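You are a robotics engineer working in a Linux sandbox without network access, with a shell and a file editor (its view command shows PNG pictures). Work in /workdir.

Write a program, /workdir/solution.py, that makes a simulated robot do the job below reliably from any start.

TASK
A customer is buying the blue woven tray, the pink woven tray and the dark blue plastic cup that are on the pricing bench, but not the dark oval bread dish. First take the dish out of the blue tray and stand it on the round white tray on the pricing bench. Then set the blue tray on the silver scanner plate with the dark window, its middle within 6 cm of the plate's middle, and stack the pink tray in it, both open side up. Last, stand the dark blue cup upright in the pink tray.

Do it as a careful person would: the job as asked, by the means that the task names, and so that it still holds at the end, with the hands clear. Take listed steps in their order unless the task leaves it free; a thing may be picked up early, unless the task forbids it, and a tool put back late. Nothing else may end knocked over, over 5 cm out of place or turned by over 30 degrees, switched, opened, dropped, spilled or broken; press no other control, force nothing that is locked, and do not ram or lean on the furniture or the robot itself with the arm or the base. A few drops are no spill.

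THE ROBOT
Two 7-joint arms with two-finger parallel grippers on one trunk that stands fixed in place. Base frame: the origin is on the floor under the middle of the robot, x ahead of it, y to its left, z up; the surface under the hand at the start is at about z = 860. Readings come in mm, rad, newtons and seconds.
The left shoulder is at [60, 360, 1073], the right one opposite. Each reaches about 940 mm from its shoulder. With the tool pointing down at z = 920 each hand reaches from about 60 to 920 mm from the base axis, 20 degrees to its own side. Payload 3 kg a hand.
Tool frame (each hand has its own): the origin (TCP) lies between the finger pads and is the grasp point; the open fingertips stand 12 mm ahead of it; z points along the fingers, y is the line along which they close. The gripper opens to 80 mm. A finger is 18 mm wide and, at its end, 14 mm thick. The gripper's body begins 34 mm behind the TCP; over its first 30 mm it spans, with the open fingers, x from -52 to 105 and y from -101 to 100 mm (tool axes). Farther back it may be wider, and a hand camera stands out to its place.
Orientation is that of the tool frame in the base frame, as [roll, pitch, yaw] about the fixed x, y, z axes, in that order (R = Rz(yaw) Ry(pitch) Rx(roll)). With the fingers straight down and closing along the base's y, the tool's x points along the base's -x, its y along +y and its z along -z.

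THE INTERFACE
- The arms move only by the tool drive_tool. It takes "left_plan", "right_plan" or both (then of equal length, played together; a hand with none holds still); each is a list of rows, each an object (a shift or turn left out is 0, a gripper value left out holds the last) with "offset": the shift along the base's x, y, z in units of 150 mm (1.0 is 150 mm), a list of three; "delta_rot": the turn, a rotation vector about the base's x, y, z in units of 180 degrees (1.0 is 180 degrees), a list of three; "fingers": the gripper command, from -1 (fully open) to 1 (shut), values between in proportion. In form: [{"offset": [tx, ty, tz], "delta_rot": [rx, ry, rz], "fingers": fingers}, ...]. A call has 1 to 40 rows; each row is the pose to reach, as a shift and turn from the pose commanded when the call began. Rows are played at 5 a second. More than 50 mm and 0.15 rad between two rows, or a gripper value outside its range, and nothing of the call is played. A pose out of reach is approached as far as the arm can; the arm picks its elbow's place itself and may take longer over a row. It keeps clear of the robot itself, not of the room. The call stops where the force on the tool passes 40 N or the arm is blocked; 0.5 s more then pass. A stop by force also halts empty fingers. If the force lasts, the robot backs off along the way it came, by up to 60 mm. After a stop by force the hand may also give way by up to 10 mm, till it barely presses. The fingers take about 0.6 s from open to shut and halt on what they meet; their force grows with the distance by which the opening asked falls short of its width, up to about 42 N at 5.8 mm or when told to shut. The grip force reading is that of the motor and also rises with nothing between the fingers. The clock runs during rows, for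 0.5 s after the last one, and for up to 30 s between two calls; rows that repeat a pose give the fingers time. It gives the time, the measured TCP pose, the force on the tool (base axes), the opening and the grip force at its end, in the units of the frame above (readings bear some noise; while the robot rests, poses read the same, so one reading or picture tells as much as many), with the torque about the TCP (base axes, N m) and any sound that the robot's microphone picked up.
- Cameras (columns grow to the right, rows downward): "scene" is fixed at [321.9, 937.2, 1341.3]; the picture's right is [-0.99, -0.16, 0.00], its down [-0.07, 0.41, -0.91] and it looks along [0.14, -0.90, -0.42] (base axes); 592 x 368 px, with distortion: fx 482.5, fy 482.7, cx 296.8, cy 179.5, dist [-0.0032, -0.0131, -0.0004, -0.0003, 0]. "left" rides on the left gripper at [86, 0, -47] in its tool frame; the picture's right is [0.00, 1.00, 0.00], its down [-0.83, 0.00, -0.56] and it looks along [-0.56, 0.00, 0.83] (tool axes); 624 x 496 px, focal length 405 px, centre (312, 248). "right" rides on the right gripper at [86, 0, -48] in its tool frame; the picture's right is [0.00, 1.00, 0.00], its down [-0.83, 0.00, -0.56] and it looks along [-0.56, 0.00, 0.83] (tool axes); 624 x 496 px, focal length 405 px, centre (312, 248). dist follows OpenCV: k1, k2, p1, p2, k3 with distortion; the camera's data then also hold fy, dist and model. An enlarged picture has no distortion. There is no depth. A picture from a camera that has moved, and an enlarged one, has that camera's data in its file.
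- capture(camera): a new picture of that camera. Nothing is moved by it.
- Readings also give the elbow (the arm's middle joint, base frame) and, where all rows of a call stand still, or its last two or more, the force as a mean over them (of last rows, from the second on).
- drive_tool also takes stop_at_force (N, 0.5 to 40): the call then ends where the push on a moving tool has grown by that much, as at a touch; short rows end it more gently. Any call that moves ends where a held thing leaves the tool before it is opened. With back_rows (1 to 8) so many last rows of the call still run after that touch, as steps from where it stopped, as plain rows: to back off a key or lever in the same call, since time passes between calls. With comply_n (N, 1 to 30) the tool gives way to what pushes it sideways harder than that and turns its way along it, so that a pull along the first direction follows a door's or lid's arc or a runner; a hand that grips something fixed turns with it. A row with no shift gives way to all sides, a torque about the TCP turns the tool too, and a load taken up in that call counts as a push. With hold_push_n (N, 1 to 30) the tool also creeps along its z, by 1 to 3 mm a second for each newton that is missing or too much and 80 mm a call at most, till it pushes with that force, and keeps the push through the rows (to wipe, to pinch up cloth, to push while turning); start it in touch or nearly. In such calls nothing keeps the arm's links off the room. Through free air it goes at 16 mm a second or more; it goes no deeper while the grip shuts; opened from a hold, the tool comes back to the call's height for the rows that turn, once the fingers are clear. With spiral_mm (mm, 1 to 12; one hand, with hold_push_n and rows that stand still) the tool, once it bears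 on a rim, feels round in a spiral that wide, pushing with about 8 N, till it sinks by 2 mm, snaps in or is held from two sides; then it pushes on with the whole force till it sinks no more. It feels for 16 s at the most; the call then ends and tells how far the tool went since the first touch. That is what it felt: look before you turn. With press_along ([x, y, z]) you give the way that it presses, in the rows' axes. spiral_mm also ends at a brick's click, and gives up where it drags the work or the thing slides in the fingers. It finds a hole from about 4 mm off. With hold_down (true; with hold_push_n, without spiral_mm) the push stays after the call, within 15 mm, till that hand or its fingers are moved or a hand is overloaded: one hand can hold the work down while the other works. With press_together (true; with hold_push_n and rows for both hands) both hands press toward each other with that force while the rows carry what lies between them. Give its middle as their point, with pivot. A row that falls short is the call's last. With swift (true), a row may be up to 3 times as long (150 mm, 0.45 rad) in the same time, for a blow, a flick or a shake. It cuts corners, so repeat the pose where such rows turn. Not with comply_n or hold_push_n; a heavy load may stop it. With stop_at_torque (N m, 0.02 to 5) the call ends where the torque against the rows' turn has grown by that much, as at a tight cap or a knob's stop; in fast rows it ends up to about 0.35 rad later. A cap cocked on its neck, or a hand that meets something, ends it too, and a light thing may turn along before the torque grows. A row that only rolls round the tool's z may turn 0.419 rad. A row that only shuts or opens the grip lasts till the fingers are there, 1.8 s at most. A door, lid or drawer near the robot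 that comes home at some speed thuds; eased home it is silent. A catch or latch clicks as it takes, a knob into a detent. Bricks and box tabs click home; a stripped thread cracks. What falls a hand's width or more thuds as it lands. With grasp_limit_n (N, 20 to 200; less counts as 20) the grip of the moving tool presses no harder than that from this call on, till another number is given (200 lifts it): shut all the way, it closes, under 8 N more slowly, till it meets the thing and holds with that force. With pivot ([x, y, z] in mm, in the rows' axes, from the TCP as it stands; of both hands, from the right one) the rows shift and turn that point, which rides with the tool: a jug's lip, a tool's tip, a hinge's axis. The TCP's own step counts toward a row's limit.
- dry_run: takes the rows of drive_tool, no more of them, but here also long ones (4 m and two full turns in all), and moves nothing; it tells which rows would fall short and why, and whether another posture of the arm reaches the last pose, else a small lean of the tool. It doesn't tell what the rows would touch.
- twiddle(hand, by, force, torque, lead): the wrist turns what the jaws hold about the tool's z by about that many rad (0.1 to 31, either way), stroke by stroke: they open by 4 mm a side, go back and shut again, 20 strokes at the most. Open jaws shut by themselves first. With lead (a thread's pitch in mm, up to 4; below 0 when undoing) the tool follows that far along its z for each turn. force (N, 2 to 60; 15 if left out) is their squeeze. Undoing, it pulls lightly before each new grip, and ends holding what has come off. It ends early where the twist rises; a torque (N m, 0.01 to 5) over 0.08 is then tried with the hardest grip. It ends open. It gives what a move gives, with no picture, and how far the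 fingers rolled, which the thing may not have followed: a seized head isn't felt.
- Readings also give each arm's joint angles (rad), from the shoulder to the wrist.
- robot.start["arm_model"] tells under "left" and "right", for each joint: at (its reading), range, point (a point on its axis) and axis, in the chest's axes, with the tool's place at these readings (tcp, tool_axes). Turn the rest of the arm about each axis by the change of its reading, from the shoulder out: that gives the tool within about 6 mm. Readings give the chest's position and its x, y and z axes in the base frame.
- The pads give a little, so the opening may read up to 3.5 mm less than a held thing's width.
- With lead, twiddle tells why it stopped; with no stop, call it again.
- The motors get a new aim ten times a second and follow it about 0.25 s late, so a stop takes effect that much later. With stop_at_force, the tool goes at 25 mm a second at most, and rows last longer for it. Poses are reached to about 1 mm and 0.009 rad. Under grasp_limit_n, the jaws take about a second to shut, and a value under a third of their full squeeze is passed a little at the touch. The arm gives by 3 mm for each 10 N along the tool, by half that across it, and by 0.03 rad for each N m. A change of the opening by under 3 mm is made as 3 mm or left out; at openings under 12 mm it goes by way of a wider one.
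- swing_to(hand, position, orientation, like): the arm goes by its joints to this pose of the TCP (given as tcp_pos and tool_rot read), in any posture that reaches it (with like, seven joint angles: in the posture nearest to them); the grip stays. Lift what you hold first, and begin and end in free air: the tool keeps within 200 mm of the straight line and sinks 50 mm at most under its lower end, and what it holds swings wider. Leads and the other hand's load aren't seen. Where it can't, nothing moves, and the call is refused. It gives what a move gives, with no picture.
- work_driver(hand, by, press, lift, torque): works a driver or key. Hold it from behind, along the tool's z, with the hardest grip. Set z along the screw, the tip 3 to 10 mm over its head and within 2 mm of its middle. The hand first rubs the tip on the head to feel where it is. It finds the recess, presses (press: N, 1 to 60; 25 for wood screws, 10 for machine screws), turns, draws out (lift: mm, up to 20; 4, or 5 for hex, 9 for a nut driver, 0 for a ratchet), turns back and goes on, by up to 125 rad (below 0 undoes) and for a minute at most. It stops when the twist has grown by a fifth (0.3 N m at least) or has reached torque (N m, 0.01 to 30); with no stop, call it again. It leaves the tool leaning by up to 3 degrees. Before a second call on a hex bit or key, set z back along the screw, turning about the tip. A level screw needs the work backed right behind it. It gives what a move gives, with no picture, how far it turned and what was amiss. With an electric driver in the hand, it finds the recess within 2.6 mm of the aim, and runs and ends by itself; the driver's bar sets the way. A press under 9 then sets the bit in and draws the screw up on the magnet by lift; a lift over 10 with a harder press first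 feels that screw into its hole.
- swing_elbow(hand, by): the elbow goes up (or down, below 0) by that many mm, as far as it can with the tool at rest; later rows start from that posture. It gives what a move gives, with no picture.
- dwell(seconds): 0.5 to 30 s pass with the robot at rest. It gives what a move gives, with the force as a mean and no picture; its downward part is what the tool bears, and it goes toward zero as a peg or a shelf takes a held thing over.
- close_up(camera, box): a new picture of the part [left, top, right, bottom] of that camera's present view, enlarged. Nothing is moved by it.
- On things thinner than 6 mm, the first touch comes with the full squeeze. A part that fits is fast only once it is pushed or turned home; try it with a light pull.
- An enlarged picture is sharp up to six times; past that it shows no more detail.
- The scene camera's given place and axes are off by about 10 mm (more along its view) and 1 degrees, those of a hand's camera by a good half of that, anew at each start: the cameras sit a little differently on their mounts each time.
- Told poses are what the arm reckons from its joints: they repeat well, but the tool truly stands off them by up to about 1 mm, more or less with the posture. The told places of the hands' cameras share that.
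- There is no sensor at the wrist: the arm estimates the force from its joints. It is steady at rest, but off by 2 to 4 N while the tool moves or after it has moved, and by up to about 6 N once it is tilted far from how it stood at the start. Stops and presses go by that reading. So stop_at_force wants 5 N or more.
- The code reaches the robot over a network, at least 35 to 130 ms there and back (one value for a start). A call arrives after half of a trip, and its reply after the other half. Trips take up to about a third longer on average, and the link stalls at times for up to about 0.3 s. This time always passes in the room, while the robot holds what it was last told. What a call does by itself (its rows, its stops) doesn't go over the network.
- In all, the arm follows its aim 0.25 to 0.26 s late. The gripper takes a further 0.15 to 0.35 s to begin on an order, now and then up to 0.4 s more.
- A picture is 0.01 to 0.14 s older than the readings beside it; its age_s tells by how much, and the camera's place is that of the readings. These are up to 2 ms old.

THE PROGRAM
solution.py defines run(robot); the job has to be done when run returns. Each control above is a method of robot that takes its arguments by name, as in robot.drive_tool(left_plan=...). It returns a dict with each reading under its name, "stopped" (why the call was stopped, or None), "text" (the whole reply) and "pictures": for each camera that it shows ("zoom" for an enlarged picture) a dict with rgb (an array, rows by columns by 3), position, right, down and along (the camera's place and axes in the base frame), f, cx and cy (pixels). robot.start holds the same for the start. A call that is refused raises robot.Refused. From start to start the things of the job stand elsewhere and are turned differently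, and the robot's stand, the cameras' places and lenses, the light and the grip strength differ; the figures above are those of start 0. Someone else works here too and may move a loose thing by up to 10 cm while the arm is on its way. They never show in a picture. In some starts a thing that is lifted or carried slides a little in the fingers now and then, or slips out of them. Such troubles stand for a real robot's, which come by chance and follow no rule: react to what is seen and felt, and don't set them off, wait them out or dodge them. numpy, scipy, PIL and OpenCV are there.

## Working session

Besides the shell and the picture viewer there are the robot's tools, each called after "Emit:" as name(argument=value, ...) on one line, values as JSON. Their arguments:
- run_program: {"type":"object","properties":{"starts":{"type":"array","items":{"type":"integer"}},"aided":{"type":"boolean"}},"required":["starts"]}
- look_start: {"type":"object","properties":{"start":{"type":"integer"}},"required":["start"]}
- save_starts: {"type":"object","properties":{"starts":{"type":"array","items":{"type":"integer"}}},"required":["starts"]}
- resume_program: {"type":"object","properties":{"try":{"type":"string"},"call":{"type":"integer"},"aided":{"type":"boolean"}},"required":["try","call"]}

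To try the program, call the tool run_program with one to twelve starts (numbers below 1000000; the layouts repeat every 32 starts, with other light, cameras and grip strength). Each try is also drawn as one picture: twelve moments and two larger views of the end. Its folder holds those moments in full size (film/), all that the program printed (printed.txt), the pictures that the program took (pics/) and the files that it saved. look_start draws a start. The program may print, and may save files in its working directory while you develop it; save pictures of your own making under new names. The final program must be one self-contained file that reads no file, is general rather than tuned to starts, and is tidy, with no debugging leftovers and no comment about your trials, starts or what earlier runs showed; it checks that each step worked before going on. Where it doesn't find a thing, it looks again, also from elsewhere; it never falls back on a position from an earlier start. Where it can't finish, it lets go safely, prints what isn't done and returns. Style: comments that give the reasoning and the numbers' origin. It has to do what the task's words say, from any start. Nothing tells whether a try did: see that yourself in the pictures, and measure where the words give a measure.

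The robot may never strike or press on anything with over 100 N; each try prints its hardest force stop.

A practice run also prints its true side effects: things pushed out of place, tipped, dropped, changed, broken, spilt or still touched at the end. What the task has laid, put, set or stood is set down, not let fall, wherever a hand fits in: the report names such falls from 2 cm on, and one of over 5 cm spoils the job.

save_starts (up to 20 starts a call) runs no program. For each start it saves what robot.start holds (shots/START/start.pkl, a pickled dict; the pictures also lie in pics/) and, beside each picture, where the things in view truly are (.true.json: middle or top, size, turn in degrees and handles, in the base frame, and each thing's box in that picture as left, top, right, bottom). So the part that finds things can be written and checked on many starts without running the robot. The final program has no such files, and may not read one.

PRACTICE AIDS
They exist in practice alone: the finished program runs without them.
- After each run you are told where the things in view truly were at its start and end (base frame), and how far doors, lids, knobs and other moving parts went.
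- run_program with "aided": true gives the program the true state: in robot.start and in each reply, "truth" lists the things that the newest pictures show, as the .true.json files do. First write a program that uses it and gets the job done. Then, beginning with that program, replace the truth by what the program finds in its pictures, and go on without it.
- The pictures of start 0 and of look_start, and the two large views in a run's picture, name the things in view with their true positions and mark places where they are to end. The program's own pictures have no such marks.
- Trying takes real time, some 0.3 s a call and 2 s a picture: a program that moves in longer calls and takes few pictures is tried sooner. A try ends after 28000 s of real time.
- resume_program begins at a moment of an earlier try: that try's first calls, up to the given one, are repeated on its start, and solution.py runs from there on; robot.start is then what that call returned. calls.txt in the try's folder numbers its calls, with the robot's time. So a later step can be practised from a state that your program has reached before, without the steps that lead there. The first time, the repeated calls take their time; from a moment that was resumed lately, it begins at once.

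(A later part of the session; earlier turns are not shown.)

Emit:
run_program(starts=[300,301,302,303,304,305,306,307,308,309,310,311])

```text
start 300: the program ran to its end; ended at 223 s after 158 calls; force stops 0; side effects: none; picture: runs/029_start300/film.png
truly, at the start (base frame, mm): bread dish middle [500.0, -460.0, 898.0], turned 0.0 degrees; round tray middle [350.0, -150.0, 876.0], turned -90.0 degrees; woven tray middle [500.0, -460.0, 891.0], turned -90.0 degrees; scanner plate top [660.0, -150.0, 862.0], turned -90.0 degrees; woven tray middle [542.0, 423.0, 891.0], turned 113.0 degrees; plastic cup middle [306.0, 139.0, 910.0], turned 131.0 degrees; new tray top [542.0, 423.0, 864.0], turned 113.0 degrees; print key middle [813.0, -478.0, 949.0], slid to -0.0 (shut 0.0, open 3.0); promotion sticker middle [542.0, -645.0, 861.0], turned -94.0 degrees
truly, at the end (base frame, mm): bread dish middle [333.0, -150.0, 897.0], turned 90.0 degrees; round tray middle [350.0, -150.0, 876.0], turned -90.0 degrees; woven tray middle [677.0, -150.0, 894.0], turned 0.0 degrees; scanner plate top [660.0, -150.0, 862.0], turned -90.0 degrees; woven tray middle [677.0, -149.0, 898.0], turned 0.0 degrees; plastic cup middle [677.0, -149.0, 921.0], turned 134.0 degrees; new tray top [677.0, -149.0, 871.0], turned 0.0 degrees
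truly, parts that move: print key slides from 0 (shut) to 3 (open) mm: -0 at the start, -0 to -0 on the way, -0 at the end; barcode scanner trigger turns from 0 (shut) to 12 (open) degrees: -0 at the start, -0 to -0 on the way, -0 at the end; price checker switch turns from -12 (shut) to 12 (open) degrees: 12 at the start, 12 to 12 on the way, 12 at the end; clear key slides from 0 (shut) to 3 (open) mm: -0 at the start, -0 to -0 on the way, -0 at the end; printer lid turns from 0 (shut) to 95 (open) degrees: -0 at the start, -0 to -0 on the way, -0 at the end
Setback: the dark blue cup is no longer where it was.
All done.

start 301: the program ran to its end; ended at 229 s after 162 calls; force stops 0; side effects: none; picture: runs/029_start301/film.png
truly, at the start (base frame, mm): bread dish middle [500.0, -410.0, 898.0], turned 0.0 degrees; round tray middle [423.0, -101.0, 877.0], turned 75.0 degrees; woven tray middle [500.0, -410.0, 891.0], turned -90.0 degrees; scanner plate top [660.0, -100.0, 862.0], turned -90.0 degrees; woven tray middle [482.0, 441.0, 891.0], turned 114.0 degrees; plastic cup middle [286.0, 147.0, 910.0], turned 59.0 degrees; new tray top [482.0, 441.0, 864.0], turned 114.0 degrees; print key middle [813.0, -428.0, 949.0], slid to -0.0 (shut 0.0, open 3.0); promotion sticker middle [542.0, -595.0, 861.0], turned -94.0 degrees; barcode scanner trigger middle [906.0, 75.0, 985.0], turned to -0.0 degrees (shut 0.0, open 12.0); backing card middle [540.0, -630.0, 860.0], turned -94.0 degrees; ticket printer middle [865.0, -390.0, 902.0], turned -90.0 degrees; barcode scanner middle [940.0, 75.0, 956.0], turned -90.0 degrees; printer lid middle [916.0, -390.0, 958.0], turned to -0.0 degrees (shut 0.0, open 95.0); lid middle [955.0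, 250.0, 1027.0], turned -80.0 degrees; delivery docket middle [700.0, -630.0, 860.0], turned -86.0 degrees
truly, at the end (base frame, mm): bread dish middle [401.0, -100.0, 898.0], turned 90.0 degrees; round tray middle [423.0, -101.0, 877.0], turned 75.0 degrees; woven tray middle [695.0, -84.0, 893.0], turned -173.0 degrees; scanner plate top [660.0, -100.0, 862.0], turned -90.0 degrees; woven tray middle [694.0, -84.0, 899.0], turned 7.0 degrees; plastic cup middle [696.0, -84.0, 922.0], turned 64.0 degrees; new tray top [694.0, -84.0, 872.0], turned 7.0 degrees
truly, parts that move: print key slides from 0 (shut) to 3 (open) mm: -0 at the start, -0 to -0 on the way, -0 at the end; barcode scanner trigger turns from 0 (shut) to 12 (open) degrees: -0 at the start, -0 to -0 on the way, -0 at the end; printer lid turns from 0 (shut) to 95 (open) degrees: -0 at the start, -0 to -0 on the way, -0 at the end; price checker switch turns from -12 (shut) to 12 (open) degrees: 12 at the start, 12 to 12 on the way, 12 at the end; clear key slides from 0 (shut) to 3 (open) mm: -0 at the start, -0 to -0 on the way, -0 at the end; top label chest drawer slides from 0 (shut) to 655 (open) mm: 0 at the start, 0 to 0 on the way, 0 at the end; second label chest drawer slides from 0 (shut) to 655 (open) mm: 0 at the start, 0 to 0 on the way, 0 at the end; third label chest drawer slides from 0 (shut) to 655 (open) mm: 0 at the start, 0 to 0 on the way, 0 at the end
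Setback: the dark blue cup is no longer where it was.
All done.

start 302: the program ran to its end; ended at 213 s after 150 calls; force stops 0; side effects: none; picture: runs/029_start302/film.png
truly, at the start (base frame, mm): bread dish middle [600.0, -360.0, 898.0], turned 0.0 degrees; round tray middle [486.0, -70.0, 876.0], turned 93.0 degrees; woven tray middle [600.0, -360.0, 891.0], turned -90.0 degrees; scanner plate top [760.0, -50.0, 862.0], turned -90.0 degrees; woven tray middle [668.0, 473.0, 891.0], turned 159.0 degrees; plastic cup middle [379.0, 432.0, 910.0], turned 41.0 degrees; new tray top [668.0, 473.0, 864.0], turned 159.0 degrees
truly, at the end (base frame, mm): bread dish middle [464.0, -68.0, 897.0], turned 90.0 degrees; round tray middle [486.0, -70.0, 876.0], turned 93.0 degrees; woven tray middle [787.0, -35.0, 894.0], turned 179.0 degrees; scanner plate top [760.0, -50.0, 862.0], turned -90.0 degrees; woven tray middle [787.0, -35.0, 898.0], turned 179.0 degrees; plastic cup middle [761.0, -36.0, 921.0], turned 70.0 degrees; new tray top [787.0, -35.0, 871.0], turned 179.0 degrees
truly, parts that move: barcode scanner trigger turns from 0 (shut) to 12 (open) degrees: -0 at the start, -0 to -0 on the way, -0 at the end; price checker switch turns from -12 (shut) to 12 (open) degrees: 12 at the start, 12 to 12 on the way, 12 at the end; print key slides from 0 (shut) to 3 (open) mm: -0 at the start, -0 to -0 on the way, -0 at the end; printer lid turns from 0 (shut) to 95 (open) degrees: -0 at the start, -0 to -0 on the way, -0 at the end; clear key slides from 0 (shut) to 3 (open) mm: -0 at the start, -0 to -0 on the way, -0 at the end; second label chest drawer slides from 0 (shut) to 655 (open) mm: 0 at the start, 0 to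 0 on the way, 0 at the end
All done.

start 303: the program ran to its end; ended at 203 s after 143 calls; force stops 0; side effects: none; picture: runs/029_start303/film.png
truly, at the start (base frame, mm): bread dish middle [550.0, -460.0, 898.0], turned 0.0 degrees; round tray middle [468.0, -119.0, 877.0], turned -18.0 degrees; woven tray middle [550.0, -460.0, 891.0], turned -90.0 degrees; scanner plate top [710.0, -150.0, 862.0], turned -90.0 degrees; woven tray middle [619.0, 345.0, 891.0], turned -171.0 degrees; plastic cup middle [310.0, 200.0, 910.0], turned 84.0 degrees; new tray top [619.0, 345.0, 864.0], turned -171.0 degrees; print key middle [863.0, -478.0, 949.0], slid to -0.0 (shut 0.0, open 3.0); barcode scanner trigger middle [956.0, 25.0, 985.0], turned to -0.0 degrees (shut 0.0, open 12.0); barcode scanner middle [990.0, 25.0, 956.0], turned -90.0 degrees; ticket printer middle [915.0, -440.0, 902.0], turned -90.0 degrees; lid middle [1005.0, 200.0, 1027.0], turned -80.0 degrees; printer lid middle [966.0, -440.0, 958.0], turned to -0.0 degrees (shut 0.0, open 95.0); label roll middle [954.0, -440.0, 910.0], turned -90.0 degrees
truly, at the end (base frame, mm): bread dish middle [446.0, -117.0, 898.0], turned 90.0 degrees; round tray middle [467.0, -119.0, 877.0], turned -18.0 degrees; woven tray middle [754.0, -150.0, 894.0], turned -173.0 degrees; scanner plate top [710.0, -150.0, 862.0], turned -90.0 degrees; woven tray middle [754.0, -150.0, 898.0], turned -173.0 degrees; plastic cup middle [752.0, -146.0, 921.0], turned 90.0 degrees; new tray top [754.0, -150.0, 871.0], turned -173.0 degrees
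truly, parts that move: print key slides from 0 (shut) to 3 (open) mm: -0 at the start, -0 to -0 on the way, -0 at the end; barcode scanner trigger turns from 0 (shut) to 12 (open) degrees: -0 at the start, -0 to -0 on the way, -0 at the end; printer lid turns from 0 (shut) to 95 (open) degrees: -0 at the start, -0 to -0 on the way, -0 at the end; price checker switch turns from -12 (shut) to 12 (open) degrees: 12 at the start, 12 to 12 on the way, 12 at the end; clear key slides from 0 (shut) to 3 (open) mm: -0 at the start, -0 to -0 on the way, -0 at the end; top label chest drawer slides from 0 (shut) to 655 (open) mm: 0 at the start, 0 to 0 on the way, 0 at the end; second label chest drawer slides from 0 (shut) to 655 (open) mm: 0 at the start, 0 to 0 on the way, 0 at the end
All done.

start 304: the program ran to its end; ended at 198 s after 150 calls; force stops 0; side effects: none; picture: runs/029_start304/film.png
truly, at the start (base frame, mm): bread dish middle [550.0, -360.0, 898.0], turned 0.0 degrees; round tray middle [400.0, -50.0, 876.0], turned -90.0 degrees; woven tray middle [550.0, -360.0, 891.0], turned -90.0 degrees; scanner plate top [710.0, -50.0, 862.0], turned -90.0 degrees; woven tray middle [695.0, 464.0, 891.0], turned 23.0 degrees; plastic cup middle [361.0, 335.0, 910.0], turned 135.0 degrees; new tray top [695.0, 464.0, 864.0], turned 23.0 degrees; print key middle [863.0, -378.0, 949.0], slid to -0.0 (shut 0.0, open 3.0)
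truly, at the end (base frame, mm): bread dish middle [383.0, -49.0, 897.0], turned 90.0 degrees; round tray middle [400.0, -50.0, 876.0], turned -90.0 degrees; woven tray middle [731.0, -49.0, 894.0], turned 0.0 degrees; scanner plate top [710.0, -50.0, 862.0], turned -90.0 degrees; woven tray middle [731.0, -49.0, 898.0], turned 0.0 degrees; plastic cup middle [731.0, -49.0, 921.0], turned 164.0 degrees; new tray top [731.0, -49.0, 871.0], turned 0.0 degrees
truly, parts that move: print key slides from 0 (shut) to 3 (open) mm: -0 at the start, -0 to -0 on the way, -0 at the end; barcode scanner trigger turns from 0 (shut) to 12 (open) degrees: -0 at the start, -0 to -0 on the way, -0 at the end; price checker switch turns from -12 (shut) to 12 (open) degrees: 12 at the start, 12 to 12 on the way, 12 at the end; clear key slides from 0 (shut) to 3 (open) mm: -0 at the start, -0 to -0 on the way, -0 at the end; printer lid turns from 0 (shut) to 95 (open) degrees: -0 at the start, -0 to -0 on the way, -0 at the end; top label chest drawer slides from 0 (shut) to 655 (open) mm: 0 at the start, 0 to 0 on the way, 0 at the end; second label chest drawer slides from 0 (shut) to 655 (open) mm: 0 at the start, 0 to 0 on the way, 0 at the end; third label chest drawer slides from 0 (shut) to 655 (open) mm: 0 at the start, 0 to 0 on the way, 0 at the end
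All done.

start 305: the program ran to its end; ended at 196 s after 147 calls; force stops 0; side effects: none; picture: runs/029_start305/film.png
truly, at the start (base frame, mm): bread dish middle [600.0, -360.0, 898.0], turned 0.0 degrees; round tray middle [440.0, 34.0, 876.0], turned 87.0 degrees; woven tray middle [600.0, -360.0, 891.0], turned -90.0 degrees; scanner plate top [760.0, -50.0, 862.0], turned -90.0 degrees; woven tray middle [709.0, 428.0, 891.0], turned 158.0 degrees; plastic cup middle [443.0, 375.0, 910.0], turned 81.0 degrees; new tray top [709.0, 428.0, 864.0], turned 158.0 degrees; top label chest drawer middle [644.0, 467.0, 741.0], slid to 0.0 (shut 0.0, open 655.0); print key middle [913.0, -378.0, 949.0], slid to -0.0 (shut 0.0, open 3.0); barcode scanner trigger middle [1007.0, 125.0, 985.0], turned to -0.0 degrees (shut 0.0, open 12.0)
truly, at the end (base frame, mm): bread dish middle [430.0, 35.0, 897.0], turned 90.0 degrees; round tray middle [440.0, 34.0, 876.0], turned 87.0 degrees; woven tray middle [775.0, -49.0, 894.0], turned -165.0 degrees; scanner plate top [760.0, -50.0, 862.0], turned -90.0 degrees; woven tray middle [776.0, -49.0, 898.0], turned -165.0 degrees; plastic cup middle [749.0, -57.0, 921.0], turned 63.0 degrees; new tray top [776.0, -49.0, 871.0], turned -165.0 degrees
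truly, parts that move: top label chest drawer slides from 0 (shut) to 655 (open) mm: 0 at the start, 0 to 0 on the way, 0 at the end; print key slides from 0 (shut) to 3 (open) mm: -0 at the start, -0 to -0 on the way, -0 at the end; barcode scanner trigger turns from 0 (shut) to 12 (open) degrees: -0 at the start, -0 to -0 on the way, -0 at the end; printer lid turns from 0 (shut) to 95 (open) degrees: -0 at the start, -0 to -0 on the way, -0 at the end; clear key slides from 0 (shut) to 3 (open) mm: -0 at the start, -0 to -0 on the way, -0 at the end; price checker switch turns from -12 (shut) to 12 (open) degrees: 12 at the start, 12 to 12 on the way, 12 at the end; second label chest drawer slides from 0 (shut) to 655 (open) mm: 0 at the start, 0 to 0 on the way, 0 at the end; third label chest drawer slides from 0 (shut) to 655 (open) mm: 0 at the start, 0 to 0 on the way, 0 at the end
All done.

start 306: the program ran to its end; ended at 211 s after 152 calls; force stops 0; side effects: none; picture: runs/029_start306/film.png
truly, at the start (base frame, mm): bread dish middle [650.0, -310.0, 898.0], turned 0.0 degrees; round tray middle [467.0, 1.0, 876.0], turned -15.0 degrees; woven tray middle [650.0, -310.0, 891.0], turned -90.0 degrees; scanner plate top [810.0, 0.0, 862.0], turned -90.0 degrees; woven tray middle [785.0, 448.0, 891.0], turned -69.0 degrees; plastic cup middle [452.0, 370.0, 910.0], turned -116.0 degrees; new tray top [785.0, 448.0, 864.0], turned -69.0 degrees
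truly, at the end (base frame, mm): bread dish middle [462.0, 2.0, 897.0], turned 90.0 degrees; round tray middle [467.0, 1.0, 876.0], turned -15.0 degrees; woven tray middle [797.0, 0.0, 893.0], turned 0.0 degrees; scanner plate top [810.0, 0.0, 862.0], turned -90.0 degrees; woven tray middle [797.0, 0.0, 898.0], turned 0.0 degrees; plastic cup middle [770.0, -1.0, 921.0], turned -116.0 degrees; new tray top [797.0, 0.0, 871.0], turned 0.0 degrees
truly, parts that move: barcode scanner trigger turns from 0 (shut) to 12 (open) degrees: -0 at the start, -0 to -0 on the way, -0 at the end; price checker switch turns from -12 (shut) to 12 (open) degrees: 12 at the start, 12 to 12 on the way, 12 at the end; print key slides from 0 (shut) to 3 (open) mm: -0 at the start, -0 to -0 on the way, -0 at the end; printer lid turns from 0 (shut) to 95 (open) degrees: -0 at the start, -0 to -0 on the way, -0 at the end; clear key slides from 0 (shut) to 3 (open) mm: -0 at the start, -0 to -0 on the way, -0 at the end; left stock cupboard door turns from 0 (shut) to 108 (open) degrees: 0 at the start, 0 to 0 on the way, 0 at the end; top label chest drawer slides from 0 (shut) to 655 (open) mm: 0 at the start, 0 to 0 on the way, 0 at the end; second label chest drawer slides from 0 (shut) to 655 (open) mm: 0 at the start, 0 to 0 on the way, 0 at the end
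All done.

start 307: the program ran to its end; ended at 225 s after 158 calls; force stops 0; side effects: none; picture: runs/029_start307/film.png
truly, at the start (base frame, mm): bread dish middle [550.0, -410.0, 898.0], turned 0.0 degrees; round tray middle [407.0, -117.0, 876.0], turned 95.0 degrees; woven tray middle [550.0, -410.0, 891.0], turned -90.0 degrees; scanner plate top [710.0, -100.0, 862.0], turned -90.0 degrees; woven tray middle [603.0, 447.0, 891.0], turned -145.0 degrees; plastic cup middle [294.0, 151.0, 910.0], turned -170.0 degrees; new tray top [603.0, 447.0, 864.0], turned -145.0 degrees
truly, at the end (base frame, mm): bread dish middle [388.0, -116.0, 897.0], turned 90.0 degrees; round tray middle [407.0, -117.0, 876.0], turned 95.0 degrees; woven tray middle [727.0, -84.0, 894.0], turned -173.0 degrees; scanner plate top [710.0, -100.0, 862.0], turned -90.0 degrees; woven tray middle [727.0, -84.0, 898.0], turned -173.0 degrees; plastic cup middle [728.0, -84.0, 921.0], turned -165.0 degrees; new tray top [727.0, -84.0, 871.0], turned -173.0 degrees
truly, parts that move: barcode scanner trigger turns from 0 (shut) to 12 (open) degrees: -0 at the start, -0 to -0 on the way, -0 at the end; price checker switch turns from -12 (shut) to 12 (open) degrees: 12 at the start, 12 to 12 on the way, 12 at the end; clear key slides from 0 (shut) to 3 (open) mm: -0 at the start, -0 to -0 on the way, -0 at the end; print key slides from 0 (shut) to 3 (open) mm: -0 at the start, -0 to -0 on the way, -0 at the end; printer lid turns from 0 (shut) to 95 (open) degrees: -0 at the start, -0 to -0 on the way, -0 at the end; top label chest drawer slides from 0 (shut) to 655 (open) mm: 0 at the start, 0 to 0 on the way, 0 at the end; second label chest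 drawer slides from 0 (shut) to 655 (open) mm: 0 at the start, 0 to 0 on the way, 0 at the end
Setback: the dark blue cup is no longer where it was.
All done.

start 308: the program ran to its end; ended at 190 s after 143 calls; force stops 0; side effects: none; picture: runs/029_start308/film.png
truly, at the start (base frame, mm): bread dish middle [600.0, -460.0, 898.0], turned 0.0 degrees; round tray middle [429.0, -158.0, 876.0], turned 92.0 degrees; woven tray middle [600.0, -460.0, 891.0], turned -90.0 degrees; scanner plate top [760.0, -150.0, 862.0], turned -90.0 degrees; woven tray middle [674.0, 374.0, 891.0], turned -147.0 degrees; plastic cup middle [419.0, 75.0, 910.0], turned -177.0 degrees; new tray top [674.0, 374.0, 864.0], turned -147.0 degrees; top label chest drawer middle [644.0, 367.0, 741.0], slid to 0.0 (shut 0.0, open 655.0)
truly, at the end (base frame, mm): bread dish middle [420.0, -157.0, 897.0], turned 90.0 degrees; round tray middle [429.0, -158.0, 876.0], turned 92.0 degrees; woven tray middle [762.0, -149.0, 893.0], turned 0.0 degrees; scanner plate top [760.0, -150.0, 862.0], turned -90.0 degrees; woven tray middle [763.0, -149.0, 899.0], turned -180.0 degrees; plastic cup middle [761.0, -148.0, 922.0], turned -175.0 degrees; new tray top [763.0, -149.0, 872.0], turned -180.0 degrees
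truly, parts that move: top label chest drawer slides from 0 (shut) to 655 (open) mm: 0 at the start, 0 to 0 on the way, 0 at the end; barcode scanner trigger turns from 0 (shut) to 12 (open) degrees: -0 at the start, -0 to -0 on the way, -0 at the end; print key slides from 0 (shut) to 3 (open) mm: -0 at the start, -0 to -0 on the way, -0 at the end; printer lid turns from 0 (shut) to 95 (open) degrees: -0 at the start, -0 to -0 on the way, -0 at the end; left stock cupboard door turns from 0 (shut) to 108 (open) degrees: 0 at the start, 0 to 0 on the way, 0 at the end; clear key slides from 0 (shut) to 3 (open) mm: -0 at the start, -0 to -0 on the way, -0 at the end; price checker switch turns from -12 (shut) to 12 (open) degrees: 12 at the start, 12 to 12 on the way, 12 at the end; second label chest drawer slides from 0 (shut) to 655 (open) mm: 0 at the start, 0 to 0 on the way, 0 at the end
All done.

start 309: the program ran to its end; ended at 217 s after 148 calls; force stops 0; side effects: none; picture: runs/029_start309/film.png
truly, at the start (base frame, mm): bread dish middle [600.0, -460.0, 898.0], turned 0.0 degrees; round tray middle [429.0, -148.0, 876.0], turned 180.0 degrees; woven tray middle [600.0, -460.0, 891.0], turned -90.0 degrees; scanner plate top [760.0, -150.0, 862.0], turned -90.0 degrees; woven tray middle [626.0, 337.0, 891.0], turned -98.0 degrees; plastic cup middle [563.0, 71.0, 910.0], turned 98.0 degrees; new tray top [626.0, 337.0, 864.0], turned -98.0 degrees; lid middle [1055.0, 200.0, 1027.0], turned -80.0 degrees; barcode scanner trigger middle [1006.0, 25.0, 985.0], turned to -0.0 degrees (shut 0.0, open 12.0)
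truly, at the end (base frame, mm): bread dish middle [419.0, -147.0, 897.0], turned 90.0 degrees; round tray middle [429.0, -148.0, 876.0], turned 180.0 degrees; woven tray middle [762.0, -150.0, 893.0], turned 0.0 degrees; scanner plate top [760.0, -150.0, 862.0], turned -90.0 degrees; woven tray middle [762.0, -150.0, 898.0], turned 0.0 degrees; plastic cup middle [760.0, -147.0, 921.0], turned 98.0 degrees; new tray top [762.0, -150.0, 871.0], turned 0.0 degrees
truly, parts that move: barcode scanner trigger turns from 0 (shut) to 12 (open) degrees: -0 at the start, -0 to -0 on the way, -0 at the end; price checker switch turns from -12 (shut) to 12 (open) degrees: 12 at the start, 12 to 12 on the way, 12 at the end; print key slides from 0 (shut) to 3 (open) mm: -0 at the start, -0 to -0 on the way, -0 at the end; printer lid turns from 0 (shut) to 95 (open) degrees: -0 at the start, -0 to -0 on the way, -0 at the end; left stock cupboard door turns from 0 (shut) to 108 (open) degrees: 0 at the start, 0 to 0 on the way, 0 at the end; clear key slides from 0 (shut) to 3 (open) mm: -0 at the start, -0 to -0 on the way, -0 at the end; top label chest drawer slides from 0 (shut) to 655 (open) mm: 0 at the start, 0 to 0 on the way, 0 at the end; second label chest drawer slides from 0 (shut) to 655 (open) mm: 0 at the start, 0 to 0 on the way, 0 at the end
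All done.

start 310: the program ran to its end; ended at 243 s after 166 calls; force stops 0; side effects: none; picture: runs/029_start310/film.png
truly, at the start (base frame, mm): bread dish middle [500.0, -460.0, 898.0], turned 0.0 degrees; round tray middle [388.0, -93.0, 876.0], turned 177.0 degrees; woven tray middle [500.0, -460.0, 891.0], turned -90.0 degrees; scanner plate top [660.0, -150.0, 862.0], turned -90.0 degrees; woven tray middle [567.0, 373.0, 891.0], turned -84.0 degrees; plastic cup middle [426.0, 148.0, 910.0], turned 124.0 degrees; barcode scanner trigger middle [906.0, 25.0, 985.0], turned to -0.0 degrees (shut 0.0, open 12.0); barcode scanner middle [940.0, 25.0, 956.0], turned -90.0 degrees; lid middle [955.0, 200.0, 1027.0], turned -80.0 degrees; glass storage jar middle [955.0, 200.0, 942.0], turned -80.0 degrees; print key middle [813.0, -478.0, 949.0], slid to -0.0 (shut 0.0, open 3.0); top label chest drawer middle [544.0, 367.0, 741.0], slid to 0.0 (shut 0.0, open 655.0)
truly, at the end (base frame, mm): bread dish middle [366.0, -91.0, 897.0], turned 90.0 degrees; round tray middle [388.0, -93.0, 876.0], turned 177.0 degrees; woven tray middle [692.0, -151.0, 894.0], turned 1.0 degrees; scanner plate top [660.0, -150.0, 862.0], turned -90.0 degrees; woven tray middle [693.0, -151.0, 899.0], turned -179.0 degrees; plastic cup middle [691.0, -147.0, 922.0], turned 125.0 degrees; new tray top [693.0, -151.0, 872.0], turned -179.0 degrees
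truly, parts that move: barcode scanner trigger turns from 0 (shut) to 12 (open) degrees: -0 at the start, -0 to -0 on the way, -0 at the end; print key slides from 0 (shut) to 3 (open) mm: -0 at the start, -0 to -0 on the way, -0 at the end; top label chest drawer slides from 0 (shut) to 655 (open) mm: 0 at the start, 0 to 0 on the way, 0 at the end; price checker switch turns from -12 (shut) to 12 (open) degrees: 12 at the start, 12 to 12 on the way, 12 at the end; clear key slides from 0 (shut) to 3 (open) mm: -0 at the start, -0 to -0 on the way, -0 at the end; printer lid turns from 0 (shut) to 95 (open) degrees: -0 at the start, -0 to -0 on the way, -0 at the end; second label chest drawer slides from 0 (shut) to 655 (open) mm: 0 at the start, 0 to 0 on the way, 0 at the end
Setback: the pink tray slipped out of the fingers.
All done.

start 311: the program ran to its end; ended at 193 s after 148 calls; force stops 0; side effects: none; picture: runs/029_start311/film.png
truly, at the start (base frame, mm): bread dish middle [550.0, -360.0, 898.0], turned 0.0 degrees; round tray middle [400.0, -50.0, 876.0], turned -90.0 degrees; woven tray middle [550.0, -360.0, 891.0], turned -90.0 degrees; scanner plate top [710.0, -50.0, 862.0], turned -90.0 degrees; woven tray middle [659.0, 325.0, 891.0], turned 77.0 degrees; plastic cup middle [334.0, 380.0, 910.0], turned -169.0 degrees; new tray top [659.0, 325.0, 864.0], turned 77.0 degrees; print key middle [863.0, -378.0, 949.0], slid to -0.0 (shut 0.0, open 3.0); ticket printer middle [915.0, -340.0, 902.0], turned -90.0 degrees; printer lid middle [966.0, -340.0, 958.0], turned to -0.0 degrees (shut 0.0, open 95.0); label roll middle [954.0, -340.0, 910.0], turned -90.0 degrees; barcode scanner trigger middle [957.0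, 125.0, 985.0], turned to -0.0 degrees (shut 0.0, open 12.0); lid middle [1005.0, 300.0, 1027.0], turned -80.0 degrees; delivery docket middle [750.0, -580.0, 860.0], turned -86.0 degrees; barcode scanner middle [990.0, 125.0, 956.0], turned -90.0 degrees
truly, at the end (base frame, mm): bread dish middle [384.0, -48.0, 897.0], turned 90.0 degrees; round tray middle [400.0, -50.0, 876.0], turned -90.0 degrees; woven tray middle [696.0, -49.0, 893.0], turned -15.0 degrees; scanner plate top [710.0, -50.0, 862.0], turned -90.0 degrees; woven tray middle [697.0, -50.0, 899.0], turned 165.0 degrees; plastic cup middle [697.0, -51.0, 922.0], turned -126.0 degrees; new tray top [697.0, -50.0, 872.0], turned 165.0 degrees
truly, parts that move: print key slides from 0 (shut) to 3 (open) mm: -0 at the start, -0 to -0 on the way, -0 at the end; printer lid turns from 0 (shut) to 95 (open) degrees: -0 at the start, -0 to -0 on the way, -0 at the end; barcode scanner trigger turns from 0 (shut) to 12 (open) degrees: -0 at the start, -0 to -0 on the way, -0 at the end; price checker switch turns from -12 (shut) to 12 (open) degrees: 12 at the start, 12 to 12 on the way, 12 at the end; clear key slides from 0 (shut) to 3 (open) mm: -0 at the start, -0 to -0 on the way, -0 at the end
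All done.
```

```bash
cd /workdir; md5sum solution.py; wc -l solution.py; ls runs | tail -20; ls runs/029_start310
```

```text
c2e8fb5a73c6d36b305f017c95aeaf83  solution.py
1486 solution.py
025_start127
025_start128
025_start129
025_start130
025_start131
026_start123
027_start130
028_start221
029_start300
029_start301
029_start302
029_start303
029_start304
029_start305
029_start306
029_start307
029_start308
029_start309
029_start310
029_start311
calls.txt
film
film.png
pics
printed.txt
solution.py
```

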